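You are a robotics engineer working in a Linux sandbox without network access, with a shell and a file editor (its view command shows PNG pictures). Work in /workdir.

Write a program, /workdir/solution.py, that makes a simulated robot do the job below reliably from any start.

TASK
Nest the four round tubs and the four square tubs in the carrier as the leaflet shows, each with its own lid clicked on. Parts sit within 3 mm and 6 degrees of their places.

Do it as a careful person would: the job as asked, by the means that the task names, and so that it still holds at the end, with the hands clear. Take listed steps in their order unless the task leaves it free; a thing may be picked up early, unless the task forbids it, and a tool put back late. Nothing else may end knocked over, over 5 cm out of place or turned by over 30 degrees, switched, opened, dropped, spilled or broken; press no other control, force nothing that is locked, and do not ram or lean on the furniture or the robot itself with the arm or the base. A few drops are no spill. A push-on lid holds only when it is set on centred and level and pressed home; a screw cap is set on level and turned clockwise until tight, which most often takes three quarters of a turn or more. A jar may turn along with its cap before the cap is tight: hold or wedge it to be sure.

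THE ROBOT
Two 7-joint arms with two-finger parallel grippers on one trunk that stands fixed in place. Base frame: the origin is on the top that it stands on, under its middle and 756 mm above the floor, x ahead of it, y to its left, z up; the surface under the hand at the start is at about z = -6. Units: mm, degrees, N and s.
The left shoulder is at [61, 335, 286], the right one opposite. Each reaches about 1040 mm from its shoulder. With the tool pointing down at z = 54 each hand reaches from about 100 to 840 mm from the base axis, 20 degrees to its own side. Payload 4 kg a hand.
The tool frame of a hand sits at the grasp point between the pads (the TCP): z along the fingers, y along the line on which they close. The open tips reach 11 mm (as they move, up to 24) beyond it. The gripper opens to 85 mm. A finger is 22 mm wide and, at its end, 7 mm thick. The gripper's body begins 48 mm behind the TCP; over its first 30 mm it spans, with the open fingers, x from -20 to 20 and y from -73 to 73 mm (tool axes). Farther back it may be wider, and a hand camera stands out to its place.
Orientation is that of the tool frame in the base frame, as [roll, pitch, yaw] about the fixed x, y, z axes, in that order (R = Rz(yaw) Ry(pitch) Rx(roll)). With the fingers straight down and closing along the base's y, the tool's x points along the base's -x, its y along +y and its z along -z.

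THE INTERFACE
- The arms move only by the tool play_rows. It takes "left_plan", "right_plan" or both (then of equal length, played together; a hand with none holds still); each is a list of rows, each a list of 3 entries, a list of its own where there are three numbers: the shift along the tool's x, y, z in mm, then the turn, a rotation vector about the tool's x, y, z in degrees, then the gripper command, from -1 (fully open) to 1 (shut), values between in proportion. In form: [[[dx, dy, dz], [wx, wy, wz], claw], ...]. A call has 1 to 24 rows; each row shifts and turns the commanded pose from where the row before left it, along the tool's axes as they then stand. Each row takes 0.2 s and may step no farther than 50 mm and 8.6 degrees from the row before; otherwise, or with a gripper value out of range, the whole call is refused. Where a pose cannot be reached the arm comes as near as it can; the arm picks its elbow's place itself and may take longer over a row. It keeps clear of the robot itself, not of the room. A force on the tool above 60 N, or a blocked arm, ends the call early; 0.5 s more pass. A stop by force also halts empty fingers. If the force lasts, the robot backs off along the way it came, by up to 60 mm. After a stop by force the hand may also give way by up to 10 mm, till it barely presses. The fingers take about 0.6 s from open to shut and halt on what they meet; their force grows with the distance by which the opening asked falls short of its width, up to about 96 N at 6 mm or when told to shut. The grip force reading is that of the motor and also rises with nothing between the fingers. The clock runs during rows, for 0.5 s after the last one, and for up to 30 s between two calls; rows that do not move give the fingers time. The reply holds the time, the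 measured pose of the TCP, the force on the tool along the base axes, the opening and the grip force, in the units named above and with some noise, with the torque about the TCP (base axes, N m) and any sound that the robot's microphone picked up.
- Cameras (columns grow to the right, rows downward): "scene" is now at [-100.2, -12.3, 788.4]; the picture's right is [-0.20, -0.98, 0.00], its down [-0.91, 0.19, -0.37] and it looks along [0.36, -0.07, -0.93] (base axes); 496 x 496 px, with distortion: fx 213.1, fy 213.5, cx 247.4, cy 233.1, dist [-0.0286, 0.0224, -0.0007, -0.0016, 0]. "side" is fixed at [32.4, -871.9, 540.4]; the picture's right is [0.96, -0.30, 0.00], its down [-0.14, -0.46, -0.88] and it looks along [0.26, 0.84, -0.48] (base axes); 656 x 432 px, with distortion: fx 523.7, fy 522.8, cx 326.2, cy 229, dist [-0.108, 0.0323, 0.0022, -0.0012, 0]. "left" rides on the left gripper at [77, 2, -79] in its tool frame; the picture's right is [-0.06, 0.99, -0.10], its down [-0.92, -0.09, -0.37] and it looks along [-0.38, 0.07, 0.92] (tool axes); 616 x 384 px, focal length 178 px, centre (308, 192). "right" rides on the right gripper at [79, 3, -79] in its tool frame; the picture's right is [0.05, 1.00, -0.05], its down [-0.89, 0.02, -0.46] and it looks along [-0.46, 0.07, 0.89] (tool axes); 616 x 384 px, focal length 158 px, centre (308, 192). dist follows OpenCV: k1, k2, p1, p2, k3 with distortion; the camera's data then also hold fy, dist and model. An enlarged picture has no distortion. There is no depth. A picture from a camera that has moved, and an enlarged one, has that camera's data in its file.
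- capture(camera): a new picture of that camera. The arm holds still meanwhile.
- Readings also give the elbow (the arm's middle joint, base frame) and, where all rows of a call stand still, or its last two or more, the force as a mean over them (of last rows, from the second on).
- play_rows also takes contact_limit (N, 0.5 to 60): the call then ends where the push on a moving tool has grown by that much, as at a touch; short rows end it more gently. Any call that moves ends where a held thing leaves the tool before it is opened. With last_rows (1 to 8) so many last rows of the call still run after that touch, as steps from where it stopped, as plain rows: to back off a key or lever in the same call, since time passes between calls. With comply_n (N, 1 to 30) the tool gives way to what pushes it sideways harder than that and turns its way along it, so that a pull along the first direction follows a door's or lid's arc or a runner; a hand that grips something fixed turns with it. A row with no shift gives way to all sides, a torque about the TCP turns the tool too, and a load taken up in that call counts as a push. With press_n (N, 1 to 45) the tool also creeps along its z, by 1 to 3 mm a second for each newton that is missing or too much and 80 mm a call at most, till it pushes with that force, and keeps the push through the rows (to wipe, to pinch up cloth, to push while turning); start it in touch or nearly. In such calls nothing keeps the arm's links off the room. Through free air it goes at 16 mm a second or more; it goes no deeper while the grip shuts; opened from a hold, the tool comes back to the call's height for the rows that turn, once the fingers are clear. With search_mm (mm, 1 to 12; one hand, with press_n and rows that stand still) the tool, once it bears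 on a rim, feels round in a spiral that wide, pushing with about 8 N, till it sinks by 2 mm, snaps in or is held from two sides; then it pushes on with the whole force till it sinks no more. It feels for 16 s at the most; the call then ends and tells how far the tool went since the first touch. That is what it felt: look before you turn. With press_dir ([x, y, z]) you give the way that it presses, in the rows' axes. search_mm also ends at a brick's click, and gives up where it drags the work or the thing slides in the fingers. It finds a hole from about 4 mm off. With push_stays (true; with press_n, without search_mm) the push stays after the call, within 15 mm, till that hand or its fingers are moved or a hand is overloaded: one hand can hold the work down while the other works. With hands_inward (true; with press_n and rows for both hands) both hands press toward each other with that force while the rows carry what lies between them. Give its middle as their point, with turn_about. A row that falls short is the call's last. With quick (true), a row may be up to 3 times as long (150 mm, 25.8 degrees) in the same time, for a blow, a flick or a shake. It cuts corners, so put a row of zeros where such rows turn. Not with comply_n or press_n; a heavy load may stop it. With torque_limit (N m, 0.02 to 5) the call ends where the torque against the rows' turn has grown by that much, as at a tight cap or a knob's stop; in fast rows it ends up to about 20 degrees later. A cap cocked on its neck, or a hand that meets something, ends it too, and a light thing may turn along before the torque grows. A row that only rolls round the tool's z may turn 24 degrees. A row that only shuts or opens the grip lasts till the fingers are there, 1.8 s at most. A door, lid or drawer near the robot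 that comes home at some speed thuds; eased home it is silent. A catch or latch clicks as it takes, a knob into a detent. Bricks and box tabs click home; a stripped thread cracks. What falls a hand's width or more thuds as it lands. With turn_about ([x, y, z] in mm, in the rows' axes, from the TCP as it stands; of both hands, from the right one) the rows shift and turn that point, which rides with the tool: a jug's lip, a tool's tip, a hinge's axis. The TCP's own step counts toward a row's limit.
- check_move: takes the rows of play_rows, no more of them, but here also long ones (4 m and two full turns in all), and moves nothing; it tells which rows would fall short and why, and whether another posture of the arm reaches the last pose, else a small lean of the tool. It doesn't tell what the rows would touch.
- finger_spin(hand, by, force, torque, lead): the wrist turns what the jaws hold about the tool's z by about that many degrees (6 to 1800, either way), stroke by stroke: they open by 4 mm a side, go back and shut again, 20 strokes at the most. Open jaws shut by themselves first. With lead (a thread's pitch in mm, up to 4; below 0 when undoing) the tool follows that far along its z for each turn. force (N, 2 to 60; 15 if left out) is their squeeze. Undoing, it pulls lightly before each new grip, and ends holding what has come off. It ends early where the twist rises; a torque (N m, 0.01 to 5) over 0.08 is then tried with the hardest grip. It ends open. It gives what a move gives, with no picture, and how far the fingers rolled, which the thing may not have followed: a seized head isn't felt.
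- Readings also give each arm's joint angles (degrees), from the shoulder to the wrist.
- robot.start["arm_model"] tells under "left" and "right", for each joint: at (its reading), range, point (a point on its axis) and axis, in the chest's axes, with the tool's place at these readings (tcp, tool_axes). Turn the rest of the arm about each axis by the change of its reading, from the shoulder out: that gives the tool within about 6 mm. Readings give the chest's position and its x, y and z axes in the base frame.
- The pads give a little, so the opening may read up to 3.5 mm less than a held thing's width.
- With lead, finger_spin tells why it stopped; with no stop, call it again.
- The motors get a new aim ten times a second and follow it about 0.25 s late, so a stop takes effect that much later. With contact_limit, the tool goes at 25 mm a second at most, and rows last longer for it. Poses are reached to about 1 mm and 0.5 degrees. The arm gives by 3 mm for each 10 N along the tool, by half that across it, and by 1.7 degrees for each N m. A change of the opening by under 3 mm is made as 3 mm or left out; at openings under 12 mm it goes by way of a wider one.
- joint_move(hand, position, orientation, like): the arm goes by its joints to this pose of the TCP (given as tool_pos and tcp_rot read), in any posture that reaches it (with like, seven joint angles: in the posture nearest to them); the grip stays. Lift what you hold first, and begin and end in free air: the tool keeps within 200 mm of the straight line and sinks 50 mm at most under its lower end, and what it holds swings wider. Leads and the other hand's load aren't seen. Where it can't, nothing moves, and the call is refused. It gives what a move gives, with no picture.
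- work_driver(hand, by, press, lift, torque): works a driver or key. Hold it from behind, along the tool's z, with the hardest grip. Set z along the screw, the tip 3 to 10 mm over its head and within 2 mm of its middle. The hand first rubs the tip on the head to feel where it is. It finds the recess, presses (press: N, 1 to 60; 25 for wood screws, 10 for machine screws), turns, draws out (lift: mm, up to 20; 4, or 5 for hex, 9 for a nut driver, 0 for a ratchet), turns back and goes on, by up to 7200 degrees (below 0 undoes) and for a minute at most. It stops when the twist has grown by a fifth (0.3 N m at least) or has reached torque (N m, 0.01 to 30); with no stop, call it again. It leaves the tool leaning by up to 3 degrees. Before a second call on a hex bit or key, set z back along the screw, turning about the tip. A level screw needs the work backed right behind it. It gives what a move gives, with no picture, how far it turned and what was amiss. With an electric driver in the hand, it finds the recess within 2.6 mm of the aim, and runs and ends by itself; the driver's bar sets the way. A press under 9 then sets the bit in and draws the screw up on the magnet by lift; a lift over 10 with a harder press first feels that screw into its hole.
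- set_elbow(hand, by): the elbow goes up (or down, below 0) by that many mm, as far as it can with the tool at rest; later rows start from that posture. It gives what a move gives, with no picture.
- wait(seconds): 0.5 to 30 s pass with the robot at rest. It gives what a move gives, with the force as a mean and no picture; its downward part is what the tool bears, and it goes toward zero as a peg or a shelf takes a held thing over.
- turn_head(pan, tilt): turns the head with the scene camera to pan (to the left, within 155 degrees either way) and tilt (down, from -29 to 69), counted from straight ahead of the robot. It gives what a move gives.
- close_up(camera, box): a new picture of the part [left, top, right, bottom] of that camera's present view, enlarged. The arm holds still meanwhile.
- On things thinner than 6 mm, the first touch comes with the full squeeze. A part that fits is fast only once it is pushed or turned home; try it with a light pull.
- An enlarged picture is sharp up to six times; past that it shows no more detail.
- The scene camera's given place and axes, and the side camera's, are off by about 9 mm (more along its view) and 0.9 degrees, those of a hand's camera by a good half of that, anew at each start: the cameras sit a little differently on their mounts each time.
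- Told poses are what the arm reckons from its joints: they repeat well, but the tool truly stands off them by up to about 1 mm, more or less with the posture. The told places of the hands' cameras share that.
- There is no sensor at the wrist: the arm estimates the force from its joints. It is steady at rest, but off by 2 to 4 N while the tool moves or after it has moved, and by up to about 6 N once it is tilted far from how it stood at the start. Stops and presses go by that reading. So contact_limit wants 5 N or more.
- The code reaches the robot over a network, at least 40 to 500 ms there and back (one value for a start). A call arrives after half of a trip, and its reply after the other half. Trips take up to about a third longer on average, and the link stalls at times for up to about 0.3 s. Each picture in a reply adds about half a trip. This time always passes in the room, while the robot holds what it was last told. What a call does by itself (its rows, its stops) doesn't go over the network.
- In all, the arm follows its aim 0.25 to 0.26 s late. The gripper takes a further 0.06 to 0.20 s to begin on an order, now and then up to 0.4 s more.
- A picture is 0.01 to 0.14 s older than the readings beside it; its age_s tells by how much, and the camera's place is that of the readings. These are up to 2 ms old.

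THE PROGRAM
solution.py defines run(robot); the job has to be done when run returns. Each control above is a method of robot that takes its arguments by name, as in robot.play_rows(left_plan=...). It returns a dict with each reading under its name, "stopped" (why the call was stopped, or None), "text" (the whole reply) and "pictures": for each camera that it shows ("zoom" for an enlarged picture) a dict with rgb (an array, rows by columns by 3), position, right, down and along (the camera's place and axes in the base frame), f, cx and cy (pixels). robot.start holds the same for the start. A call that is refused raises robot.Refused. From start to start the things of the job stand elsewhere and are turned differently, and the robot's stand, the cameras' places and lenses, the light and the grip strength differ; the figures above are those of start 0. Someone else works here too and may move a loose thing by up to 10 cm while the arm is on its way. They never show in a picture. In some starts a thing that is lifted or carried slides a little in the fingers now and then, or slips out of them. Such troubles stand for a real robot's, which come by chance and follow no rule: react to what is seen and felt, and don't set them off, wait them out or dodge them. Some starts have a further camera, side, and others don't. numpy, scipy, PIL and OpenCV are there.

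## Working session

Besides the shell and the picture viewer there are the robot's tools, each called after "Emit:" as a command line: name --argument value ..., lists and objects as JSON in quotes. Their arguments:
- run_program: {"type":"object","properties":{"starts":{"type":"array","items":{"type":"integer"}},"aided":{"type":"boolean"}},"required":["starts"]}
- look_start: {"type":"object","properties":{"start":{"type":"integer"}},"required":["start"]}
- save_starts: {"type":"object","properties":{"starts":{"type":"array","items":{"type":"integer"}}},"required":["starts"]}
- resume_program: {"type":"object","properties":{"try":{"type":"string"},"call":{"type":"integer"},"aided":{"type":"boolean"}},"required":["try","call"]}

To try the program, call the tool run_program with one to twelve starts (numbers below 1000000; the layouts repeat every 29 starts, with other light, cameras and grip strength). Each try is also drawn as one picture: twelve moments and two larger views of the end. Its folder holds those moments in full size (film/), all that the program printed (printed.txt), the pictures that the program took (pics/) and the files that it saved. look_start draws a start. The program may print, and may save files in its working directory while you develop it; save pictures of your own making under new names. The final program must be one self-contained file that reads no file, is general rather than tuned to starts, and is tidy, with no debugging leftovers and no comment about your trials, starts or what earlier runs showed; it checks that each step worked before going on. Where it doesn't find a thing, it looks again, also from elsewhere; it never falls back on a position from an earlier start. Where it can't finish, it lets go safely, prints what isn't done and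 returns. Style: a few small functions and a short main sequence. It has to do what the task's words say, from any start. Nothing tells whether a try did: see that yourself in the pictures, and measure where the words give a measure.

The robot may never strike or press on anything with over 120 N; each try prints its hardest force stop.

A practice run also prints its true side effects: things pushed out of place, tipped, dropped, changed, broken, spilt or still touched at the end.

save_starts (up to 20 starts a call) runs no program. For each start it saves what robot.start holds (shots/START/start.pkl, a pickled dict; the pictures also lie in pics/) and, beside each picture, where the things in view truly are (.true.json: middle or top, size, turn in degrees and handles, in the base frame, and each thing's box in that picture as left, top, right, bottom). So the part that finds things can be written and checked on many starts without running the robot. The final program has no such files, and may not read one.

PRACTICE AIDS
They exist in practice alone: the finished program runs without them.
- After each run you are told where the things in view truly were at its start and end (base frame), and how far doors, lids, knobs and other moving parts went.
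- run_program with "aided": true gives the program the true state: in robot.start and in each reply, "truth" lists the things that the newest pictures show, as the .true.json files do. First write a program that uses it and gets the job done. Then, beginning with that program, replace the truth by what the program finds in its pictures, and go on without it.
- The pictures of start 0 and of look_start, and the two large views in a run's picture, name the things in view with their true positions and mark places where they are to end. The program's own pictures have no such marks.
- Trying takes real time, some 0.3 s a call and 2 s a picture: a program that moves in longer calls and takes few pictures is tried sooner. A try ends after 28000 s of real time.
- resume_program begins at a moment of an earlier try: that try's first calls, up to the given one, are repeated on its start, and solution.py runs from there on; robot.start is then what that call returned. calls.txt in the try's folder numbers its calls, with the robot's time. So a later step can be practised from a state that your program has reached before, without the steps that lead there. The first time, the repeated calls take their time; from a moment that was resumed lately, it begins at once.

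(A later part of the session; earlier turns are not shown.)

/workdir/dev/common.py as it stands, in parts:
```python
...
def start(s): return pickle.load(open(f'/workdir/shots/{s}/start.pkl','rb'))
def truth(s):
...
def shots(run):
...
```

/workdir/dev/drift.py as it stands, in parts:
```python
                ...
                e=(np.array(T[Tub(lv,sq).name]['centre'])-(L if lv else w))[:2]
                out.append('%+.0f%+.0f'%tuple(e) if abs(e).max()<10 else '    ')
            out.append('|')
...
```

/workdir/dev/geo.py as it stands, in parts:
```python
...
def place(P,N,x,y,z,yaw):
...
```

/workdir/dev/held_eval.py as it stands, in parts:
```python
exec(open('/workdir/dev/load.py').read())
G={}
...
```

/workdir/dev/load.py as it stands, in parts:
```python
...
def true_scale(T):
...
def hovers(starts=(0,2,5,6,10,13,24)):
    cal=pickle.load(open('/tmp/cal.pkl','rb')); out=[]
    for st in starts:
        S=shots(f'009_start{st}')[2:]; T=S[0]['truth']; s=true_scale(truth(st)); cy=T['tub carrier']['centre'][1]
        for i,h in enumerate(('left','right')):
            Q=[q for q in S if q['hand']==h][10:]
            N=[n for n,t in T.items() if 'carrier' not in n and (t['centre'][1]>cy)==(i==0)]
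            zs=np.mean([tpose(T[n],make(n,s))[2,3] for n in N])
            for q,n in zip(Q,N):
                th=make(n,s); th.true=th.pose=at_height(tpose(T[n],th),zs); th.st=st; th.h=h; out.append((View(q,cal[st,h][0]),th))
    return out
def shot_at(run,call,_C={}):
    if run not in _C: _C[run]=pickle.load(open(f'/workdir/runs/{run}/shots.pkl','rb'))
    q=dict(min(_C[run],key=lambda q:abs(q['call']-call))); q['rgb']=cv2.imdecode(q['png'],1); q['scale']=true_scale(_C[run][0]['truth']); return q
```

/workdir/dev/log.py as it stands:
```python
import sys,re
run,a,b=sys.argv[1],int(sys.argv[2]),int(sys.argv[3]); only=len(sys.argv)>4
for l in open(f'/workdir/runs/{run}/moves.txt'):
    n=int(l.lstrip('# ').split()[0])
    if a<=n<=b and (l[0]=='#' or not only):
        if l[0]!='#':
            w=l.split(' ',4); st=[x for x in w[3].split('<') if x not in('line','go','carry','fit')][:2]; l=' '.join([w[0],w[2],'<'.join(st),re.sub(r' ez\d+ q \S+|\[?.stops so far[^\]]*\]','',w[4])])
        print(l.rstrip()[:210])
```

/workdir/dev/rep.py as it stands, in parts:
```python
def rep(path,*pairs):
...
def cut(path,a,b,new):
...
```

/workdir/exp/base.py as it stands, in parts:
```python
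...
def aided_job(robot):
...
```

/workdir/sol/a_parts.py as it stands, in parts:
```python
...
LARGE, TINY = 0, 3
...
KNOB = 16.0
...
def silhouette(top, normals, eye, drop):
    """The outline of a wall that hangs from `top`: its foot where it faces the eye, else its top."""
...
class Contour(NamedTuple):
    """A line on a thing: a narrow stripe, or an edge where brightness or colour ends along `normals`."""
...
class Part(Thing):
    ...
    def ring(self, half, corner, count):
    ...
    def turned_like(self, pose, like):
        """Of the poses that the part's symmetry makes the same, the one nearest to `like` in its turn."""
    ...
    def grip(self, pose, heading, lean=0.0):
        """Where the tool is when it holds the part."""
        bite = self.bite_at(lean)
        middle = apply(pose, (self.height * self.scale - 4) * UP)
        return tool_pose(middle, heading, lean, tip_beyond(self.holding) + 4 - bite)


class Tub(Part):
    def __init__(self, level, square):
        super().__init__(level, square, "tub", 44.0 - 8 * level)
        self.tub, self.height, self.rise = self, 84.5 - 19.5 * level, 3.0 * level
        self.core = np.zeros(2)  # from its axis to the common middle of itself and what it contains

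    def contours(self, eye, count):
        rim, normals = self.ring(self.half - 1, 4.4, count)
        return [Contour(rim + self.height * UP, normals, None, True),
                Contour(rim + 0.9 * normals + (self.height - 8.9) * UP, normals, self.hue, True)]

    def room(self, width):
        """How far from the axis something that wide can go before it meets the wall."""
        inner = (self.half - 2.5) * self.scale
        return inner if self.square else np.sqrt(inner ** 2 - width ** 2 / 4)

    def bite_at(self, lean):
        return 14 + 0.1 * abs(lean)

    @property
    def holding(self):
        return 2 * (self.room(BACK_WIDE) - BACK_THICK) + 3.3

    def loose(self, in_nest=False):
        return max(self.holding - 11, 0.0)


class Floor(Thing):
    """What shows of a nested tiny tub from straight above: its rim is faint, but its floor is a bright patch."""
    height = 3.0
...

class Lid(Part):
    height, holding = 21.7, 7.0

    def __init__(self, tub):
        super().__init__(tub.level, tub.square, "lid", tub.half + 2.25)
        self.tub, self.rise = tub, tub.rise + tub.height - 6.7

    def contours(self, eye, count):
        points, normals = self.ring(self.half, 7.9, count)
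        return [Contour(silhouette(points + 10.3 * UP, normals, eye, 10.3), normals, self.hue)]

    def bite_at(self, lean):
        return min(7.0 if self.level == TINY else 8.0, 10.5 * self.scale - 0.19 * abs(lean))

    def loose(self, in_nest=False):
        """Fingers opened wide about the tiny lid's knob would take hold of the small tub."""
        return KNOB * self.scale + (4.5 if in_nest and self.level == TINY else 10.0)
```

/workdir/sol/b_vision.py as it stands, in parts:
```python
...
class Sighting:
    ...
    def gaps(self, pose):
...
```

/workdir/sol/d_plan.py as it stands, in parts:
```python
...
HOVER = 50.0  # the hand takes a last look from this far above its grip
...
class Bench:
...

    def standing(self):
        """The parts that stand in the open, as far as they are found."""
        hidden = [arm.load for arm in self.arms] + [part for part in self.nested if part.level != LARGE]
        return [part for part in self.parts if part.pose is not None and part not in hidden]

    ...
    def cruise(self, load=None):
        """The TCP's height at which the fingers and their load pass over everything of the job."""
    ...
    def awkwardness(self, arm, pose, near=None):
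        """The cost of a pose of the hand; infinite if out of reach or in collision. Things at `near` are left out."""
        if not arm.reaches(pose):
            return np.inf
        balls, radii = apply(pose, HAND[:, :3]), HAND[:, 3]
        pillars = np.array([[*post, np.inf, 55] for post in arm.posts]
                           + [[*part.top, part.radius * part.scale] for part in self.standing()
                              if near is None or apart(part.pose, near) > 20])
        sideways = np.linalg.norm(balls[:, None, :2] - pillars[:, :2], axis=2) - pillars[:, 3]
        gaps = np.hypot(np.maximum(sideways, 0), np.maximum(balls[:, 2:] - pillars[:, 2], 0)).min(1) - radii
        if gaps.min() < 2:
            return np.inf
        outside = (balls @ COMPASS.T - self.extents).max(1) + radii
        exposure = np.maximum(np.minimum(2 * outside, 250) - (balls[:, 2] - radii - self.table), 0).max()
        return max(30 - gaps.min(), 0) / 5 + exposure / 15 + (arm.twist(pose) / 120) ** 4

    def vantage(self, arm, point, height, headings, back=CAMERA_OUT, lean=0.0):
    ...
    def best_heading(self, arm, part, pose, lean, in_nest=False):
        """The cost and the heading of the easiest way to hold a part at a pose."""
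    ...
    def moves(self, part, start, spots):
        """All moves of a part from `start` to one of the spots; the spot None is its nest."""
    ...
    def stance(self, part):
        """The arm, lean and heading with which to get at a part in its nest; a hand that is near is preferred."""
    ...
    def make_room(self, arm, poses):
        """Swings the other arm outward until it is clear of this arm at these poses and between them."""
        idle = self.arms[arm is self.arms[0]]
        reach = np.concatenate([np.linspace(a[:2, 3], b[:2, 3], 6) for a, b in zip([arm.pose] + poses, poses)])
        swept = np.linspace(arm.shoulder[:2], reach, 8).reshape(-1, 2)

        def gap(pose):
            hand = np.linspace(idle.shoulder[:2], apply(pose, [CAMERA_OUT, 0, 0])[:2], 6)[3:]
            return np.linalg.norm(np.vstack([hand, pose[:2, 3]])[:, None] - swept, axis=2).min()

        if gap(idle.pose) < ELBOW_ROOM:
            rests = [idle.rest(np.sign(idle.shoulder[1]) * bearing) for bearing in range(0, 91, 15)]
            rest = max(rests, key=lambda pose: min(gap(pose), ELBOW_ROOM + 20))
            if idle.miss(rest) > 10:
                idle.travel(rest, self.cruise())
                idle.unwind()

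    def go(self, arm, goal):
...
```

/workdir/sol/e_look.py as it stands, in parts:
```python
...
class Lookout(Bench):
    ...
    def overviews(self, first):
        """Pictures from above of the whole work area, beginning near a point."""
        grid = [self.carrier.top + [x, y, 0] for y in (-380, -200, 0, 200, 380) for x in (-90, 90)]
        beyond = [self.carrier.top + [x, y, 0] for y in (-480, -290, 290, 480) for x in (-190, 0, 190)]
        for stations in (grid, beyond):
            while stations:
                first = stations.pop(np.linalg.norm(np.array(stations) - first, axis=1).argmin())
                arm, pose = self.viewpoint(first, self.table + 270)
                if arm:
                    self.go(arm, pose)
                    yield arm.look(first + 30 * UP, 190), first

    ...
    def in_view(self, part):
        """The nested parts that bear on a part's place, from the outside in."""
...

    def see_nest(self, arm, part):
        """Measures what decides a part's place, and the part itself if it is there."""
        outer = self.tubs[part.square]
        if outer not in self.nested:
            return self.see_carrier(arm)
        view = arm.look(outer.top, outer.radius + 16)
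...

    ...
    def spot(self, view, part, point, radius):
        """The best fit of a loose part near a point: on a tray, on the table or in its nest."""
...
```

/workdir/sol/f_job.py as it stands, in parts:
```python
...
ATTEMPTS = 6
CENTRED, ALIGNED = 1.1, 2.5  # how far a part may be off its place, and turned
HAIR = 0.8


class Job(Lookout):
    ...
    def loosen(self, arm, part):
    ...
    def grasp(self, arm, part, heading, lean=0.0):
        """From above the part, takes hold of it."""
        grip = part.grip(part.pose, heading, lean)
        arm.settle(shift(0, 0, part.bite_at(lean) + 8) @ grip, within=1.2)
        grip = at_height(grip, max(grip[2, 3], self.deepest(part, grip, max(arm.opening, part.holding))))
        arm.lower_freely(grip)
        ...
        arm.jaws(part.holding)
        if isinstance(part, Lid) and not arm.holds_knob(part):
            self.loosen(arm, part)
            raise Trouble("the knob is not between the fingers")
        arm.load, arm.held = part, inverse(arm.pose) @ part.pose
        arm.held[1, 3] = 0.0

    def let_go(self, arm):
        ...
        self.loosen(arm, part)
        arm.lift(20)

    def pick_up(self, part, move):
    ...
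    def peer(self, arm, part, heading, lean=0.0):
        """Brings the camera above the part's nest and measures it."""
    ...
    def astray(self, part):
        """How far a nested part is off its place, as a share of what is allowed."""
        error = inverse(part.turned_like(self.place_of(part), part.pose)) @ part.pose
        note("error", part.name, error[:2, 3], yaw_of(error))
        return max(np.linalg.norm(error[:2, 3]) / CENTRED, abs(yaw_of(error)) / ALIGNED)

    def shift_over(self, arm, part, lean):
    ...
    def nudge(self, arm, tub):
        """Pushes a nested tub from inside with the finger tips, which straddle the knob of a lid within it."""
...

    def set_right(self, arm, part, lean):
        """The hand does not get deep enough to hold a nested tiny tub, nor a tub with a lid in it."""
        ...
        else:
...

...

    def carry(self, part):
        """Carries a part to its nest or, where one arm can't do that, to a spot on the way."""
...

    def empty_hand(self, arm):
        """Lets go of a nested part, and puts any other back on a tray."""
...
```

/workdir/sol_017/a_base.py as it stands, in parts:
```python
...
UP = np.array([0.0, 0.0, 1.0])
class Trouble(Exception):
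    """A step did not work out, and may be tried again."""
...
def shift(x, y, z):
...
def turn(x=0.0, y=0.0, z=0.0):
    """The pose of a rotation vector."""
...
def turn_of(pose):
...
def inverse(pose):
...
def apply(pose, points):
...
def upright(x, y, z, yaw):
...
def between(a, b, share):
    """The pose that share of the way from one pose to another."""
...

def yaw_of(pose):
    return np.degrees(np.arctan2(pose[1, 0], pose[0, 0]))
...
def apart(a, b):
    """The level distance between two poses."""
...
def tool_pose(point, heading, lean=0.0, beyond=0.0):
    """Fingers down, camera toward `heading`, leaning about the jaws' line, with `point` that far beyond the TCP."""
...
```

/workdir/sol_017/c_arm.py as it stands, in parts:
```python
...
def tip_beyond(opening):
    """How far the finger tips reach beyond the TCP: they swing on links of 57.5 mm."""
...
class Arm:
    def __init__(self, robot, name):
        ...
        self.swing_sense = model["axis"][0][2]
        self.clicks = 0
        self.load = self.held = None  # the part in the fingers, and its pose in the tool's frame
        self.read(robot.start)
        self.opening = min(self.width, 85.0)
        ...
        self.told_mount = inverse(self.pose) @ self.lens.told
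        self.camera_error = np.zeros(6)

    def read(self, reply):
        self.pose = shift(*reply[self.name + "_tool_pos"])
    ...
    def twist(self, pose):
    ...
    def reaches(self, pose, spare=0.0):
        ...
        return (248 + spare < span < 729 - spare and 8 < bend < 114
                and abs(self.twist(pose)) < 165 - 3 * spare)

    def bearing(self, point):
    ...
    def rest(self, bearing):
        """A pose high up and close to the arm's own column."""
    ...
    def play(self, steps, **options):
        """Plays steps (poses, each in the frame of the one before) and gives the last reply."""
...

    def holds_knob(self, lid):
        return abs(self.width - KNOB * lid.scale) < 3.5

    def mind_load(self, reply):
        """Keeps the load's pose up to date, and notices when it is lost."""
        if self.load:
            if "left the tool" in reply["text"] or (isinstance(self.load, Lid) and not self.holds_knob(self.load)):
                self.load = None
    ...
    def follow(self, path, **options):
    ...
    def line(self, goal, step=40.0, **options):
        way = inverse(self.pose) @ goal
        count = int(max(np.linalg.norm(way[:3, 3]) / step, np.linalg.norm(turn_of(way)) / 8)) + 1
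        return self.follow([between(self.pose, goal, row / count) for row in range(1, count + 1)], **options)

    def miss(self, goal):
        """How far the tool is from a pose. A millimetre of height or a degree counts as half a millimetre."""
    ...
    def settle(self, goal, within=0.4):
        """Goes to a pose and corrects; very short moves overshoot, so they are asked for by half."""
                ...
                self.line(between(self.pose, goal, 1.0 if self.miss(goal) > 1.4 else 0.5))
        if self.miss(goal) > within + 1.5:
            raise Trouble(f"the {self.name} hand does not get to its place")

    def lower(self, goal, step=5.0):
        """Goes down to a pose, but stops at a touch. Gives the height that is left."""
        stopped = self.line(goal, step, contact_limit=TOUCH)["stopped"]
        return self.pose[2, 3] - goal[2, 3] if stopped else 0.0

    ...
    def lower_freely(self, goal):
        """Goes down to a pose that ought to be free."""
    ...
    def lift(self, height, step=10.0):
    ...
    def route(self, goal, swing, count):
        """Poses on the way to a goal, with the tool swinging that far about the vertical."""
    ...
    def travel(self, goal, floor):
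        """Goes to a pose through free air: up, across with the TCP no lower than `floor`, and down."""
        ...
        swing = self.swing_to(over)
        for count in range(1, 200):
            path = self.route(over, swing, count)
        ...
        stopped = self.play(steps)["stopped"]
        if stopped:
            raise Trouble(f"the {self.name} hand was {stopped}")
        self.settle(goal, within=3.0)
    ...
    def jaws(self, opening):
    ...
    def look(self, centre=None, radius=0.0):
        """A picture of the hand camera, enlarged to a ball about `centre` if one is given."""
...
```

```bash
cd /workdir && cat > dev/ends.py <<'E'
exec(open('/workdir/dev/load.py').read())
import glob
rows=[];rel=[]
for f in sorted(sum((glob.glob(f'/workdir/runs/{p}*/shots.pkl') for p in sys.argv[1:]),[])):
    if 'Stopped' in open(f.replace('shots.pkl','printed.txt')).read(): continue
    T=pickle.load(open(f,'rb'))[-1]['truth']
    if not T: continue
    sc=true_scale(T); c=T['tub carrier']; P=upright(*c['centre'][:2],0,c['yaw'])
    for sq in (0,1):
        e=np.array([(apply(inverse(P),T[Tub(lv,sq).name]['centre'])-[(58 if sq else -58)*sc,0,0])[:2]*(1 if sq else -1) for lv in range(4)])
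        rows.append(e)
R=np.array(rows); print(len(R))
print('mean',R.mean(0).round(2).tolist()); print('rms vs well',np.sqrt((R**2).mean(0)).round(2).tolist())
print('rms vs large',np.sqrt(((R-R[:,:1])**2).mean(0)).round(2).tolist())
E
python3 dev/ends.py 017 018; python3 dev/resid.py 018 | tail -22
```

```text
30
mean [[-0.07, 0.11], [-0.03, 0.22], [-0.14, 0.24], [-0.2, 0.15]]
rms vs well [[0.74, 0.8], [1.1, 1.02], [0.87, 0.88], [0.89, 1.11]]
rms vs large [[0.0, 0.0], [0.8, 0.77], [0.85, 0.55], [0.86, 0.85]]
18 shift 3 nudge 1 caught 0 llid:6 [0.1 0.3]±[0.4 0.4] ltub:5 [-0.1  0.4]±[0.3 0.1] rlid:4 [-0.6 -0.5]±[0.7 0.1] rtub:2 [ 0.1 -0.3]±[0.5 0.1]
19 shift 1 nudge 0 caught 0 llid:3 [-0.4 -0.2]±[0.2 0.1] ltub:5 [ 0.  -0.3]±[0.5 0.3] rlid:5 [-0.1 -0.5]±[0.6 0.3] rtub:2 [-0.1 -0.6]±[0.1 0. ]
21 shift 10 nudge 2 caught 6 llid:8 [0.3 0.8]±[0.4 0.6] ltub:9 [-0.4  0.5]±[0.6 1.1] rlid:3 [0.2 0.4]±[0.6 0.1] rtub:4 [-0.2 -0.9]±[0.3 0.5]
22 shift 1 nudge 1 caught 0 llid:1 [ -6.4 -12.8]±[0. 0.] ltub:4 [-0.3  0.2]±[0.4 0.3] rtub:3 [-0.1  0.3]±[0.2 0.3]
23 shift 3 nudge 0 caught 0 llid:3 [0.1 0.2]±[0.2 0.2] ltub:3 [-0. -0.]±[0.4 0.3] rlid:6 [-0.1  0.3]±[0.6 0.4] rtub:5 [-0.5  0.5]±[0.5 0.4]
25 shift 0 nudge 1 caught 0 llid:4 [0.1 0.7]±[0.5 0.3] ltub:2 [ 0.4 -0.3]±[0.2 0.2] rlid:4 [ 0.  -0.1]±[0.3 0.3] rtub:4 [-0.6  0.1]±[0.4 0.4]
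26 shift 2 nudge 1 caught 0 llid:1 [ 0.4 -0.4]±[0. 0.] ltub:1 [ 0.2 -0.5]±[0. 0.] rlid:2 [-0.  0.]±[0.2 0.1] rtub:7 [-0.1  0.1]±[0.5 0.4]
27 shift 0 nudge 1 caught 2 llid:6 [ 0.1 -0.1]±[0.3 0.3] ltub:5 [-0.1  0. ]±[0.3 0.4] rlid:2 [ 0.3 -0.2]±[0.1 0.1] rtub:1 [-0.5  0.6]±[0. 0.]
28 shift 0 nudge 0 caught 0 ltub:3 [-0.   0.1]±[0.4 0.3] rtub:3 [-0.2  0.3]±[0.5 0.3]
34 shift 3 nudge 2 caught 0 llid:4 [0.5 0.8]±[0.8 0.2] ltub:1 [-1.4  0.6]±[0. 0.] rlid:7 [-0.1  0.1]±[0.4 0.7] rtub:5 [-0.2 -0.5]±[0.5 0.4]
35 shift 4 nudge 0 caught 4 llid:5 [0.1 0.1]±[0.5 0.3] ltub:5 [ 0.3 -0.5]±[0.4 0.4] rlid:5 [-0.2 -0.2]±[0.5 0.8] rtub:3 [ 0.  -0.4]±[0.3 0.7]
39 shift 0 nudge 0 caught 0 
```

```bash
cd /workdir && cat > dev/armdiff.py <<'E'
import re,glob,sys,numpy as np,collections
for f in sorted(sum((glob.glob(f'/workdir/runs/{p}*/moves.txt') for p in sys.argv[1:]),[])):
    d=collections.defaultdict(list)
    for l in open(f):
        m=re.match(r'# \d+ nest large (\w+) tub .* (left|right) at(\[.*?\]) ERR(\[.*?\])',l)
        if m: d[m[1],m[2]].append(eval(m[3])[:2])
    out=[]
    for s in('round','square'):
        a,b=d[s,'left'],d[s,'right']
        out.append(f"{s[0]} n{len(a)}/{len(b)} "+' '.join('ptp'+str(np.ptp(x,axis=0).round(1)) for x in(a,b) if x)+(' DIFF'+str((np.median(a,0)-np.median(b,0)).round(1)) if a and b else ''))
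    print(f.split('/')[3][4:],' | '.join(out))
E
python3 dev/armdiff.py 017 018
```

```text
start1 r n9/5 ptp[0.8 1.1] ptp[0.6 1.4] DIFF[-0.9  0.2] | s n14/3 ptp[0.8 0.8] ptp[0.2 0.3] DIFF[-0.6 -0.1]
start12 r n2/15 ptp[0.7 0.9] ptp[0.8 0.8] DIFF[-1.6 -0.1] | s n14/4 ptp[0.7 0.7] ptp[4.6 4. ] DIFF[-0.9  0.5]
start14 r n12/3 ptp[0.5 0.4] ptp[0.5 0.1] DIFF[-0.2  1.4] | s n13/1 ptp[0.4 1. ] ptp[0. 0.] DIFF[-0.5  1.1]
start15 r n14/4 ptp[0.6 0.7] ptp[0.4 0.2] DIFF[-0.3  0.8] | s n0/15 ptp[0.4 0.8]
start16 r n16/1 ptp[0.6 1. ] ptp[0. 0.] DIFF[-0.1  0.2] | s n9/6 ptp[1.4 0.4] ptp[0.5 0.5] DIFF[-0.2 -0.2]
start17 r n0/18 ptp[2.1 1. ] | s n12/3 ptp[0.7 0.4] ptp[0.4 0.3] DIFF[ 1.6 -0.8]
start7 r n15/4 ptp[0.5 0.7] ptp[0.2 0.4] DIFF[ 2.1 -0.1] | s n3/15 ptp[0.1 0.3] ptp[1.  1.4] DIFF[1.4 0.3]
start18 r n7/7 ptp[0.6 0.9] ptp[0.4 0.4] DIFF[-0.3 -0.2] | s n15/3 ptp[1.  0.9] ptp[0.8 0.5] DIFF[-0.7  0. ]
start19 r n3/11 ptp[0.6 0.2] ptp[1.5 0.3] DIFF[ 0.5 -0.1] | s n13/2 ptp[0.6 0.5] ptp[0.1 0.1] DIFF[0.2 0.1]
start21 r n21/0 ptp[1.  2.4] | s n9/11 ptp[1.7 0.7] ptp[1.5 1.2] DIFF[-0.2 -0.8]
start22 r n8/2 ptp[0.5 0.4] ptp[0.5 0.1] DIFF[ 1.  -0.5] | s n5/3 ptp[0.2 0.3] ptp[0.3 0.3] DIFF[ 0.9 -1. ]
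start23 r n3/14 ptp[0.3 0.2] ptp[0.7 0.4] DIFF[-0.1 -0.2] | s n11/3 ptp[0.4 0.5] ptp[0.1 0.1] DIFF[-0.1 -0.3]
start25 r n9/6 ptp[1.1 0.4] ptp[0.2 0.5] DIFF[-0.3  1.4] | s n4/10 ptp[0.3 0.7] ptp[0.6 0.4] DIFF[-0.4  1.2]
start26 r n3/11 ptp[0.3 0.3] ptp[0.6 0.7] DIFF[-0.3 -0.6] | s n2/12 ptp[0.1 0.1] ptp[0.2 1. ] DIFF[-0.2 -0. ]
start27 r n13/2 ptp[0.6 0.5] ptp[0.  0.2] DIFF[-0.1  0.5] | s n10/4 ptp[0.7 0.8] ptp[0.4 0.5] DIFF[-0.   0.2]
start28 r n0/7 ptp[0.7 0.8] | s n11/0 ptp[0.8 0.5]
start34 r n0/16 ptp[1.1 1.5] | s n5/11 ptp[0.3 0.5] ptp[0.6 1. ] DIFF[ 1.3 -0.6]
start35 r n15/0 ptp[0.6 0.6] | s n1/15 ptp[0. 0.] ptp[1.2 0.7] DIFF[-0.5  0. ]
start39 r n0/0  | s n0/0 
```

```bash
cd /workdir; cat > dev/creep.py <<'E'
exec(open('/workdir/dev/load.py').read())
import glob
for f in sorted(sum((glob.glob(f'/workdir/runs/{p}*/shots.pkl') for p in sys.argv[1:]),[])):
    if 'Stopped' in open(f.replace('shots.pkl','printed.txt')).read(): continue
    S=[q for q in pickle.load(open(f,'rb')) if 'see_nest' in q['stack']]; out=[]
    for s in('round','square'):
        a=[q for q in S if q['part']==f'large {s} tub'][-1]['truth']; L=[q for q in S if q['part']==f'large {s} lid']; b=L[0]['truth']; c=L[-1]['truth']
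        g=lambda T,n:np.array(T[n]['centre'][:2]+[T[n]['yaw']])
        f2=lambda v:'%+.0f%+.0f'%tuple(v[:2])
        out.append(f"tub {f2(g(b,f'large {s} tub')-g(a,f'large {s} tub'))} car {f2(g(b,'tub carrier')-g(a,'tub carrier'))} lid: tub {f2(g(c,f'large {s} tub')-g(b,f'large {s} tub'))} med {f2(g(c,f'medium {s} tub')-g(b,f'medium {s} tub'))} car {f2(g(c,'tub carrier')-g(b,'tub carrier'))}")
    print(f.split('/')[3][9:].ljust(3),' | '.join(out).replace('+0',' .').replace('-0',' .'))
E
python3 dev/creep.py 017 018
```

```text
1   tub  .+1 car  . . lid: tub  . . med  . . car  . . | tub  . . car  . . lid: tub  . . med  . . car  . .
12  tub -1 . car  . . lid: tub +1 . med  .+1 car  . . | tub  . . car  . . lid: tub -1 . med -1 . car  . .
14  tub  . . car  . . lid: tub  . . med +1+1 car  . . | tub +1 . car  . . lid: tub  . . med  . . car  . .
15  tub  . . car +1 . lid: tub -1 . med -1 . car  . . | tub  .+1 car  . . lid: tub  .-1 med  . . car +1 .
16  tub +1 . car  . . lid: tub  . . med +1 . car  . . | tub  . . car  . . lid: tub +1 . med +1 . car  . .
17  tub -1 . car  . . lid: tub  . . med  .+1 car  . . | tub  . . car  . . lid: tub  . . med -1 . car  . .
7   tub  . . car  . . lid: tub +1 . med  . . car  . . | tub  .-1 car  . . lid: tub  . . med  . . car  . .
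18  tub +1 . car  . . lid: tub -1 . med  .-1 car  . . | tub  . . car  . . lid: tub -1-1 med -1 . car  . .
19  tub -2+1 car -1 . lid: tub  .-2 med -1-2 car  . . | tub  . . car  . . lid: tub -1 . med  . . car -1 .
21  tub  . . car  . . lid: tub -1-1 med -1-1 car  . . | tub  .-1 car  . . lid: tub -1+1 med -1+1 car  . .
23  tub  . . car  . . lid: tub  . . med -1 . car  . . | tub  . . car  . . lid: tub  .-1 med +1-1 car +1 .
25  tub  . . car  . . lid: tub -1 . med  . . car  . . | tub +1 . car  . . lid: tub -1 . med -1 . car  . .
27  tub  . . car  . . lid: tub  .-1 med  . . car  . . | tub  . . car  . . lid: tub +1 . med +1 . car  . .
34  tub  . . car  . . lid: tub  .-1 med -1-1 car  . . | tub  . . car  . . lid: tub -1 . med -1 . car  . .
35  tub  . . car  . . lid: tub  . . med  .-1 car  .+1 | tub +1 . car  .+1 lid: tub -1-1 med  .-2 car  . .
```

```bash
cd /workdir && grep -l "left the tool\|slipped" runs/*/moves.txt; for r in 014_start2 018_start21; do for n in $(grep "left the tool\|thud" runs/$r/moves.txt | awk '{print $1}'); do python3 dev/log.py $r $((n-14)) $n x | grep move | cut -c1-60; python3 dev/log.py $r $((n-3)) $((n+1)) | cut -c1-150; done; done; echo SLIDES; grep -h "^#.* held " runs/01[78]*/moves.txt | awk '{for(i=1;i<=NF;i++) if($i ~ /^\[/){gsub(/[\[\]]/,"",$i); split($i,a,","); if(a[1]^2+a[2]^2+a[3]^2>9) print; break}}' | cut -c1-130 | head -20
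```

```text
runs/012_start2/moves.txt
runs/014_start2/moves.txt
runs/018_start21/moves.txt
runs/018_start28/moves.txt
487 r settle<put_in [341.1,237.5,129.9] [179.9,-0.1,-18.7] F[-0.7,-1.3,-0.2] w16.5 ez519 q7 -97 ([341,238,101.0],-19,0)
488 r settle<put_in [339.7,236.8,129.9] [179.9,-0.1,-18.7] F[-1.3,-2.4,0.4] w16.5 ez520 q7 -97 ([340,237,101.0],-19,0)
489 r lower<lower_freely [339.9,236.8,78.6] [179.9,-0.1,-18.7] F[-1.1,-0.7,0.3] w10.5 ez502 q7 -98 ([341,234,42.0],-21,0)
490 r settle<set_down [340.1,236.9,79.0] [179.9,-0.1,-18.7] F[-1.4,-0.6,-0.1] w10.0 ez502 q7 -98 ([341,234,42.0],-21,0) ['stopped in row 1 (right hand
491 r settle<set_down [340,236.8,78.9] [179.9,-0.1,-18.7] F[-1.4,-0.6,0.0] w10.0 ez502 q7 -98 ([341,234,42.0],-21,0)
793 l settle<travel [341.1,239.8,146.3] [-179.8,-0.4,-19.0] F[-2,0.3,0.9] w16.5 ez692 q7 18 ([342,240,114.0],-109,0)
# 794 check large square tub 0.27 1.56 at[341.8,240.5,43.0] ERR[-0.2,0.5,-1.0] a0.2
# 795 held medium square lid 0.67 0.68 1.06 [-0.4,-0.6,0.3] at[340.7,239.0,112.5] ERR[-1.3,-1.0,-1.5] a0.3
796 l settle<put_in [341.9,239,134.1] [-179.9,0,-19.4] F[-0.8,0.1,1.6] w10.0 ez688 q7 21 ([344,238,78.0],-108,6) ['stopped in row 1 (left hand): the h
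797 l settle<put_in [341.9,239,134.1] [-179.9,0,-19.4] F[-0.7,0,1.6] w10.0 ez688 q7 21 ([344,238,78.0],-108,6)
525 r rise<pick_up [205.6,-545.4,167.1] [-179.9,-0.1,-13.7] F[-0.8,1.1,-1.2] w16.1 ([204,-546,138.0],-13,0)
# 526 held tiny square lid 0.59 0.59 2.14 [-0.4,0.9,-0.7] at[204.8,-544.4,137.8] ERR[0.8,1.6,0.8] a-0.8
527 r rise<travel [205.3,-546.3,180.2] [-179.9,-0.2,-13.8] F[0.5,-0.2,-0.9] w16.1 ([203,-546,150.0],-14,0)
528 r travel<peer [204.8,-499.8,179.7] [179.5,-0.1,-13.3] F[0.7,-0.7,0.4] w8.1 ([82,-578,24.0],-15,115) ['heard: thud','stopped in row 3 (right hand):
# 528 TROUBLE tiny square lid it slipped out of the fingers
529 r rise<travel [204,-498.8,270.1] [179.5,-0.2,-13.2] F[0.3,0.3,-1.5] w8.1 ([28,-620,10.0],-83,0)
SLIDES
# 437 held tiny round lid 0.65 0.65 0.83 3.4,-4.2,6.3 at[374.7,669.1,141.0] ERR[-0.3,0.1,0.0]
# 361 held tiny round tub 0.47 0.47 1.87 -1.3,1.3,-3.7 at[374.2,659.6,133.0] ERR[-1.8,1.6,-5.0]
# 365 held tiny round tub 0.53 0.56 1.71 -0.5,-0.9,3.4 at[345.2,228.9,156.6] ERR[0.2,0.9,-1.4]
# 605 held small round lid 0.60 0.60 0.82 -1.1,-0.8,-3.1 at[259.3,332.8,114.4] ERR[-0.7,0.8,1.4]
```

```bash
cd /workdir && cp -r sol sol_018 && cat dev/rep.py dev/offline.py dev/exp.sh; ls exp; python3 - <<'E'
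import glob,json,numpy as np
P=[];C=[]
for d in glob.glob('/workdir/shots/*/'):
    T={}
    for f in glob.glob(d+'pics/*.true.json'):
        j=json.load(open(f)); j=j if isinstance(j,list) else j.get('things',j)
        for t in j: T[t['name']]=t
    if 'tub carrier' not in T: continue
    c=np.array(T['tub carrier']['centre'][:2]); C.append(c)
    p=np.array([t['centre'][:2] for n,t in T.items() if n.endswith(('tub','lid'))]); P.append([*p.min(0),*p.max(0),*(p-c).min(0),*(p-c).max(0)])
print(len(C),np.min(C,0),np.max(C,0)); print(np.min(P,0),np.max(P,0)); print(np.sort(np.array(C)[:,0]))
E
```

```text
def rep(path,*pairs):
    p='/workdir/sol/'+path; s=open(p).read()
    for a,b in zip(pairs[::2],pairs[1::2]):
        assert s.count(a)==1,(s.count(a),a); s=s.replace(a,b)
    open(p,'w').write(s)
def cut(path,a,b,new):
    p='/workdir/sol/'+path; s=open(p).read(); assert s.count(a)==1,(s.count(a),a)
    i=s.index(a); j=s.index(b,i+len(a)) if b else len(s)
    open(p,'w').write(s[:i]+new+s[j:])
exec(open('/workdir/dev/load.py').read())
import time
class Fake:
    def __init__(s,n): s.start=start(n)
    def capture(s,camera): return s.start
def bench_for(n):
    B=Bench(Fake(n)); T=truth(n); s=true_scale(T)
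    for t in B.parts+[B.carrier]:
        t.scale=s; k='tub carrier' if t is B.carrier else t.name
        if k in T: t.pose=tpose(T[k],t)
    B.table=B.carrier.pose[2,3]; B.tray=B.table+21; P=B.parts; B.parts=[p for p in P if p.pose is not None]; B.mark_work_area(); B.parts=P; return B
if __name__=='__main__':
  for n in (map(int,sys.argv[1:]) if sys.argv[1:] else range(29)):
    B=bench_for(n); out=[]; t0=time.time()
    for k in range(0,16,2):
        pair=[p for p in B.parts[k:k+2] if p.pose is not None]
        for p in sorted(pair,key=lambda p:getattr(B.plan(p),'cost',1e9)):
            w=''
            for i in range(3):
                m=B.plan(p)
                if m is None: w+='NONE'; break
                w+=m.arm.name[0]+(f'{m.lean:+d}' if m.lean else '')+(f'({m.cost:.0f})' if m.cost>8 and m.spot is None else '')
                pass
                if m.spot is None: break
                p.pose=m.spot; w+='>'
            out.append(w)
        for p in B.parts[k:k+2]: p.pose=B.place_of(p); B.nested.append(p)
    print(n,' '.join(out),'t%.0f'%(time.time()-t0))
#!/bin/sh
cd /workdir; cat sol/*.py exp/base.py exp/$1.py dev/hook.py > solution.py; python3 -m py_compile solution.py && echo built $1
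base.py
ctrl1.py
ctrl2.py
grip1.py
29 [ 214. -195.] [374. 371.]
[  96. -575.  385.  229. -186. -492.   80.  324.] [ 241.  -43.  544.  736.  -20. -317.  254.  475.]
[214. 233. 255. 258. 260. 263. 265. 274. 276. 278. 278. 284. 286. 292.
 295. 296. 301. 320. 324. 325. 329. 331. 335. 338. 340. 348. 358. 374.
 374.]
```

```bash
cd /workdir && PYTHONPATH=dev python3 - <<'E'
from rep import *
rep('a_base.py','''def yaw_of(pose):''','''def stages(a, b, step):
    """Poses from one to another, no more than `step` and 8 degrees apart."""
    way = inverse(a) @ b
    count = int(max(np.linalg.norm(way[:3, 3]) / step, np.linalg.norm(turn_of(way)) / 8)) + 1
    return [between(a, b, stage / count) for stage in range(1, count + 1)]


def yaw_of(pose):''')
cut('c_arm.py','''        way = inverse(self.pose) @ goal
        count = int(max(np.linalg.norm(way[:3, 3]) / step''','    def miss(','''        return self.follow(stages(self.pose, goal, step), **options)

''')
cut('c_arm.py','''        for count in range(1, 200):''','''        if stopped:
            raise Trouble(f"the {self.name} hand was {stopped}")''','''        count = len(stages(self.pose, over, 32.0))
        path = [self.pose] + self.route(over, swing, max(count, int(abs(swing) / 5.6) + 1))
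        stopped = self.follow(pose for a, b in zip(path, path[1:]) for pose in stages(a, b, 46.0))["stopped"]
''')
rep('c_arm.py','''        self.clicks = 0
''','''        self.clicks = 0
        self.balked = []  # goals that it did not get to
''','''        if self.miss(goal) > within + 1.5:
''','''        if self.miss(goal) > within + 1.5:
            self.balked.append(goal)
''','''                and abs(self.twist(pose)) < 165 - 3 * spare)''','''                and abs(self.twist(pose)) < 165 - 3 * spare and abs(self.bearing(pose[:3, 3])) < 130)''')
rep('d_plan.py','[[*post, np.inf, 55] for post in arm.posts]','[[*post, np.inf, 72] for post in arm.posts]',
'''        return max(30 - gaps.min(), 0) / 5 + exposure / 15 + (arm.twist(pose) / 120) ** 4
''','''        doubt = sum(600 / (30 + apart(pose, goal) + np.linalg.norm(turn_of(inverse(pose) @ goal))) for goal in arm.balked)
        return max(30 - gaps.min(), 0) / 5 + exposure / 15 + (arm.twist(pose) / 120) ** 4 + doubt
''')
rep('e_look.py','''        grid = [self.carrier.top + [x, y, 0] for y in (-380, -200, 0, 200, 380) for x in (-90, 90)]
        beyond = [self.carrier.top + [x, y, 0] for y in (-480, -290, 290, 480) for x in (-190, 0, 190)]
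        for stations in (grid, beyond):''','''        middle = np.maximum(self.carrier.top, [270, -np.inf, -np.inf])
        beside = [middle + [x, y, 0] for y in (-380, -200, 0, 200, 380) for x in (-90, 90)]
        everywhere = [np.array([x, y, middle[2]]) for y in range(-700, 701, 200) for x in (130, 350, 570)]
        for stations in (beside, everywhere):''','''Pictures from above of the whole work area, beginning near a point.''','''Pictures from above, beginning near a point: first beside the carrier, then all over the table.''')
E
dev/build.sh && (python3 dev/offline.py $(seq 0 14) > /tmp/o1 & python3 dev/offline.py $(seq 15 28) > /tmp/o2; wait; cat /tmp/o1 /tmp/o2)
```

```text
1461 solution.py
0 l r l l l r r r l l r r r l l+6>l t4
1 r l r l l l l l r l l l r l l t3
2 r l-12(21) l l>r l l-18>r l r r l>r r l-6>r l r l>r t10
3 r r l r l l r r r r r r-6>l r r r t3
4 r l-6(10) r l>r r l-12>r r l>r r l>r r l>r r l>r l t10
5 r l r l>r r l>r r r l>r l-12>r r l>r r l r t6
6 l l-18(32) l l>r l l>r l r l l>r l r l l>r l t4
7 l r r l l r l l>r l l>r l l l l r t3
8 l r l r l l l r r r r r-12>l r r r t3
9 l r r r r l l r+6>l r r-6>l l r r l r t3
10 r l l r l r-18>l l l r r>l l r-18>l l r r t5
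11 l r r l r l l r r l l l l l l t2
12 r l-6(13) l l>r l l-18>r l l>r l r r l>r r l l>r t11
13 r l r r r l r r-18>l l l-6>r r r-25>r l r-6>r r t5
14 r l l l l l l l l l r l l l l t2
15 l r l r r l-12>l r l>r l l>r r l r l l t4
16 l l l l l l r l-6>l l r-6>l r l l r r t6
17 l r l r l r l r l r l l>r l l>r l>r t10
18 l l r l l l l l r l l r l r r t3
19 l r l l l r r l-6>l l r l r l r l+6>r t5
20 l r(16) l r(16) r(16) l-6>l l r(17) l r(17) l r(16) l l>r(16) l t7
21 r l r l l l l r>l r r>l l l+12>l r l r>l t12
22 l r r l l l-6>l l l l l r l l r r t5
23 r l r l r l l r-6>l r l-18>l l r l l-6>l l t4
24 l r l r-6>r l-18>l r-25>r r l r l r l-12>l r l l t5
25 l l r r r l r l+12>l r l r l l r r t5
26 l r r r r r-12>r r l r l r l-6>r l l+6>l l t7
27 r l l l l l-12>l l r l l l l-6>l l l r t5
28 l l-12(21) l l>r l l-6>r l l>r l l>r l r l l>r l>r t15
```

```bash
cd /workdir && PYTHONPATH=dev python3 - <<'E'
from rep import *
rep('f_job.py','''CENTRED, ALIGNED = 1.1, 2.5  # how far a part may be off its place, and turned
''','''LEEWAYS = (0.7, 0.7, 0.8, 0.9, 1.1, 1.4, 1.8)  # how far a part may stay off its place, from try to try
''','''        arm.settle(shift(0, 0, part.bite_at(lean) + 8) @ grip, within=1.2)
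''','''        above = shift(0, 0, part.bite_at(lean) + 5) @ grip
        arm.lower_freely(above)
        arm.settle(above, within=1.0)
''','''        arm.held[1, 3] = 0.0
''','''        arm.held[1, 3] = arm.squint
''','''        """How far a nested part is off its place, as a share of what is allowed."""''','''        """How far a nested part is off its place. Three degrees count as a millimetre."""''',
'''max(np.linalg.norm(error[:2, 3]) / CENTRED, abs(yaw_of(error)) / ALIGNED)''','''max(np.linalg.norm(error[:2, 3]), abs(yaw_of(error)) / 3)''')
cut('f_job.py','''    def set_right(self''','''    def carry(self''','''    def holdable(self, part):
        """The hand does not get deep enough to hold a nested tiny tub, nor a tub with a lid in it."""
        lidded = any(isinstance(other, Lid) and other.square == part.square for other in self.nested)
        return isinstance(part, Lid) or not (part.level == TINY or lidded)

    def centre(self, part):
        """Looks at the nest with the part in it, and corrects what sits off, from the outside in."""
        arm, lean, heading = self.stance(part)
        self.peer(arm, part, heading, lean)
        around = self.in_view(part)[1:-1]
        for leeway in LEEWAYS:
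            worst = next((tub for tub in around if self.holdable(tub) and self.astray(tub) > leeway + 0.4), part)
            if self.holdable(worst) and self.astray(worst) > leeway:
                self.shift_over(arm, worst, lean)
                meant, sideways = worst.pose, arm.pose[:3, 1]
                self.peer(arm, part, heading, lean)
                arm.squint += np.clip((worst.pose - meant)[:3, 3] @ sideways, -1, 1) / 2
            elif self.astray(worst) > leeway + 0.4:
                self.nudge(arm, worst)
                self.peer(arm, part, heading, lean)
        if self.astray(part) > 2.5:
            raise Trouble("it stays off its place")
        if around and isinstance(part, Lid):
            around[-1].core = ((part.pose - around[-1].pose)[:2, 3] + part.tub.core) / 2

''')
rep('c_arm.py','''        self.camera_error = np.zeros(6)
''','''        self.camera_error = np.zeros(6)
        self.squint = 0.0  # how far off the jaws' middle the camera sees what they hold
''')
E
cat exp/base.py; python3 -c "
import pickle
s=pickle.load(open('/workdir/shots/0/start.pkl','rb')); m=s['arm_model']['left']
for k,v in m.items(): print(k,v)"
```

```text
def make(name,scale=1):
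    if 'carrier' in name: t=Carrier()
    else:
        a,b,c=name.split(); t=Tub(SIZES.index(a),b=='square'); t=t if c=='tub' else Lid(t)
    t.scale=scale; return t
def tpose(t,th): return upright(*t['centre'][:2],(t['centre'][2]+sum(t['foot_top_z']))/3-th.height*th.scale/2,t['yaw'])
def true_scale(T):
    ss=np.arange(.88,1.12,.0002); ok=np.zeros(len(ss))
    for n,t in T.items():
        if not n.endswith(('tub','carrier')): continue
        th=make(n); nom=[228,114,24] if 'carrier' in n else [2*th.half,2*th.half,th.height]
        for a,b in zip(nom,t['size']): ok+=abs(a*ss-b)<=.501
    return ss[ok==ok.max()].mean()
def aided_job(robot):
    J=Job(robot); T=robot.truth; s=true_scale(T)
    for t in J.parts+[J.carrier]:
        t.scale=s; k='tub carrier' if t is J.carrier else t.name
        if k in T: t.pose=tpose(T[k],t)
    J.table=J.carrier.pose[2,3]; J.tray=np.mean([t.pose[2,3] for t in J.tubs])
    J.parts=[p for p in J.parts if p.pose is not None]
    for p in J.parts: p.pose=at_height(p.pose,J.tray)
    J.mark_work_area()
    for a in J.arms: a.jaws(0)
    return J
at [7.34, 19.57, -30.06, 79.91, 9.75, 83.12, 142.85]
range [[-175.0, 175.0], [-126.0, 126.0], [-175.0, 175.0], [2.0, 145.0], [-175.0, 175.0], [-117.0, 117.0], [-175.0, 175.0]]
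point [[60.0, 330.0, -128.3], [60.7, 335.3, 0.0], [131.4, 332.6, 198.3], [197.6, 318.5, 397.5], [358.9, 188.6, 373.5], [442.6, 124.9, 360.8], [442.5, 124.9, 193.3]]
axis [[0.0, 0.0, -1.0], [0.1278, 0.9918, 0.0], [0.3323, -0.0428, 0.9422], [0.5788, 0.798, -0.1678], [0.7914, -0.5993, -0.1204], [0.6037, 0.7972, 0.0003], [-0.0002, 0.0005, -1.0]]
slides [False, False, False, False, False, False, False]
tcp [442.4, 124.9, 51.3]
tool_axes [[-1.0, -0.0003, 0.0002], [-0.0003, 1.0, 0.0005], [-0.0002, 0.0005, -1.0]]
```

```bash
cd /workdir && PYTHONPATH=dev python3 - <<'E'
from rep import *
cut('a_parts.py','''        bite = self.bite_at(lean)
        middle''','''

class Tub(''','''        middle, beyond = (self.height * self.scale - 4) * UP, tip_beyond(self.holding) + 4 - self.bite_at(lean)
        return pose @ tool_pose(middle, heading - yaw_of(pose), lean, beyond)
''')
cut('a_parts.py','''class Lid(Part):''',None,'''class Lid(Part):
    height, skirt, holding = 21.7, 10.3, 7.0

    def __init__(self, tub):
        super().__init__(tub.level, tub.square, "lid", tub.half + 2.25)
        self.tub, self.rise = tub, tub.rise + tub.height - 6.7

    def contours(self, eye, count):
        points, normals = self.ring(self.half, 7.9, count)
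        return [Contour(silhouette(points + self.skirt * UP, normals, eye, self.skirt), normals, self.hue)]

    def flipped(self):
        """The pose that has the skirt in the same place, and the other face up."""
        return self.pose @ shift(0, 0, self.skirt * self.scale) @ turn(x=180)

    def bite_at(self, lean):
        return min(7.0 if self.level == TINY else 8.0, 10.5 * self.scale - 0.19 * abs(lean))

    def loose(self, in_nest=False):
        """Fingers opened wide about the tiny lid's knob would take hold of the small tub."""
        return KNOB * self.scale + (4.5 if in_nest and self.level == TINY else 10.0)

    def is_held_at(self, width):
        return abs(width - KNOB * self.scale) < 3.5


class Overturned(Lid):
    """A lid that lies on its knob. The fingers pinch its skirt."""
    height, holding = Lid.skirt, 0.0

    def __init__(self, lid):
        super().__init__(lid.tub)
        self.pose, self.scale = lid.pose, lid.scale

    def grip(self, pose, heading, lean=0.0):
        return super().grip(pose, heading, lean) @ shift(0, (self.half - 1.5) * self.scale, 0)

    def bite_at(self, lean):
        return 5.0

    def loose(self, in_nest=False):
        return 12.5

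    def is_held_at(self, width):
        return 0.6 < width < 8
''')
rep('a_parts.py','''        return max(self.holding - 11, 0.0)
''','''        return max(self.holding - 11, 0.0)

    def is_held_at(self, width):
        return abs(width - self.holding) < 4
''')
rep('c_arm.py','''    def holds_knob(self, lid):
        return abs(self.width - KNOB * lid.scale) < 3.5

''','','''(isinstance(self.load, Lid) and not self.holds_knob(self.load))''','''not self.load.is_held_at(self.width)''',
'''Gives the height that is left."""''','''Gives the way that is left."""''',
'''return self.pose[2, 3] - goal[2, 3] if stopped else 0.0''','''return (inverse(self.pose) @ goal)[2, 3] if stopped else 0.0''')
rep('f_job.py','''        above = shift(0, 0, part.bite_at(lean) + 5) @ grip
''','''        above = shift(*part.pose[:3, 2] * (part.bite_at(lean) + 5)) @ grip
''','''        if isinstance(part, Lid) and not arm.holds_knob(part):
            self.loosen(arm, part)
            raise Trouble("the knob is not between the fingers")
''','''        if not part.is_held_at(arm.width):
            self.loosen(arm, part)
            raise Trouble("the fingers find no hold")
''','''        arm.held[1, 3] = arm.squint
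''','''        arm.held[1, 3] = (inverse(grip) @ part.pose)[1, 3] + arm.squint
''','''        arm.lift(20)
''','''        arm.line(shift(*20 * part.pose[:3, 2]) @ arm.pose, step=10.0)
''','''    def empty_hand(self, arm):''','''    def pass_on(self, giver, lean, lid):
        """The hands face each other, and the free one takes the load from its other side."""
        taker, meeting = self.other(giver), shift(*MEETING) @ turn(x=-90 * np.sign(giver.shoulder[1]))
        self.go(giver, giver.load.grip(meeting, 0, lean))
        lid.pose = giver.load.flipped()
        self.loosen(taker, lid)
        taker.travel(lid.grip(lid.pose, 0) @ shift(0, 0, -HOVER), self.cruise())
        self.grasp(taker, lid, 0)
        self.let_go(giver)
        for arm in (giver, taker):
            arm.travel(arm.rest(0), self.cruise())

    def empty_hand(self, arm):''','''HAIR = 0.8
''','''HAIR = 0.8
MEETING = (430.0, 0.0, 330.0)  # where one hand passes a lid to the other
''')
rep('d_plan.py','''        idle = self.arms[arm is self.arms[0]]
''','''        idle = self.other(arm)
''','''    def standing(self):''','''    def other(self, arm):
        return self.arms[arm is self.arms[0]]

    def standing(self):''')
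E
cat > exp/flip1.py <<'E'
def take(J,p):
    c,h,arm=min(((*J.best_heading(a,p,p.pose,0),a) for a in J.arms),key=lambda o:o[0])
    p.pose=p.turned_like(p.pose,turn(z=h))
    J.loosen(arm,p); J.go(arm,shift(0,0,HOVER)@p.grip(p.pose,h)); arm.look(p.top,p.radius+25); J.grasp(arm,p,h); print(p.name,arm.name,'w',arm.width); return arm,h
def drop(J,arm,spot):
    p=arm.load; c,h,spot=min(((*J.best_heading(arm,p,s,0),s) for s in spot),key=lambda o:o[0])
    z=11.4*p.scale*isinstance(p,Overturned)
    J.go(arm,shift(0,0,30+z)@p.grip(spot,h)); arm.look(p.top,p.radius+25); print('  held',np.round(apply(p.pose,[0,0,-.5 if z else 10.85]),1),_R.truth[p.name]['centre'],_R.truth[p.name]['tilt'])
    arm.lower(shift(0,0,z+.5)@p.grip(spot,h),2.0); J.let_go(arm); arm.look(p.top,p.radius+25); t=_R.truth[p.name]; print('  down',t['centre'],t['tilt'])
    p.pose=upright(*t['centre'][:2],spot[2,3]+z,yaw_of(p.pose))
def run(robot):
    J=aided_job(robot); P={p.name:p for p in J.parts}
    spots=[J.carrier.pose@shift(0,0,24*J.carrier.scale)]
    for k,name in enumerate(('tiny square lid','tiny round lid','large round lid','medium square lid')):
        lid=P[name]; home=lid.pose
        try:
            arm,h=take(J,lid)
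            if k<2:
                for d in (1.0,1.5,2.0,2.5,3.0):
                    arm.load=None; arm.jaws(KNOB*lid.scale+d); w=arm.width; arm.play([np.eye(4)]*2); w2=arm.width; arm.jaws(7); print('  release',d,w,w2,arm.width)
                arm.load=lid
            arm.lift(15); b=Overturned(lid); J.pass_on(arm,0,b); o=J.other(arm); print('  pinch w',o.width)
            if J.best_heading(o,b,home,0)[0]<np.inf:
                drop(J,o,[home]); o,h=take(J,b); o.lift(15)
            J.pass_on(o,0,lid); o=J.other(o)
            if J.best_heading(o,lid,home,0)[0]==np.inf: J.pass_on(o,0,b); drop(J,J.other(o),[home]); lid.pose=home; continue
            drop(J,o,[home])
        except Trouble as t:
            print('  TROUBLE',t); lid.pose=home
            for a in J.arms: a.load=None; a.jaws(30); a.line(a.pose@shift(0,0,-50)); a.travel(a.rest(0),200)
E
dev/exp.sh flip1
```

```text
built flip1
```

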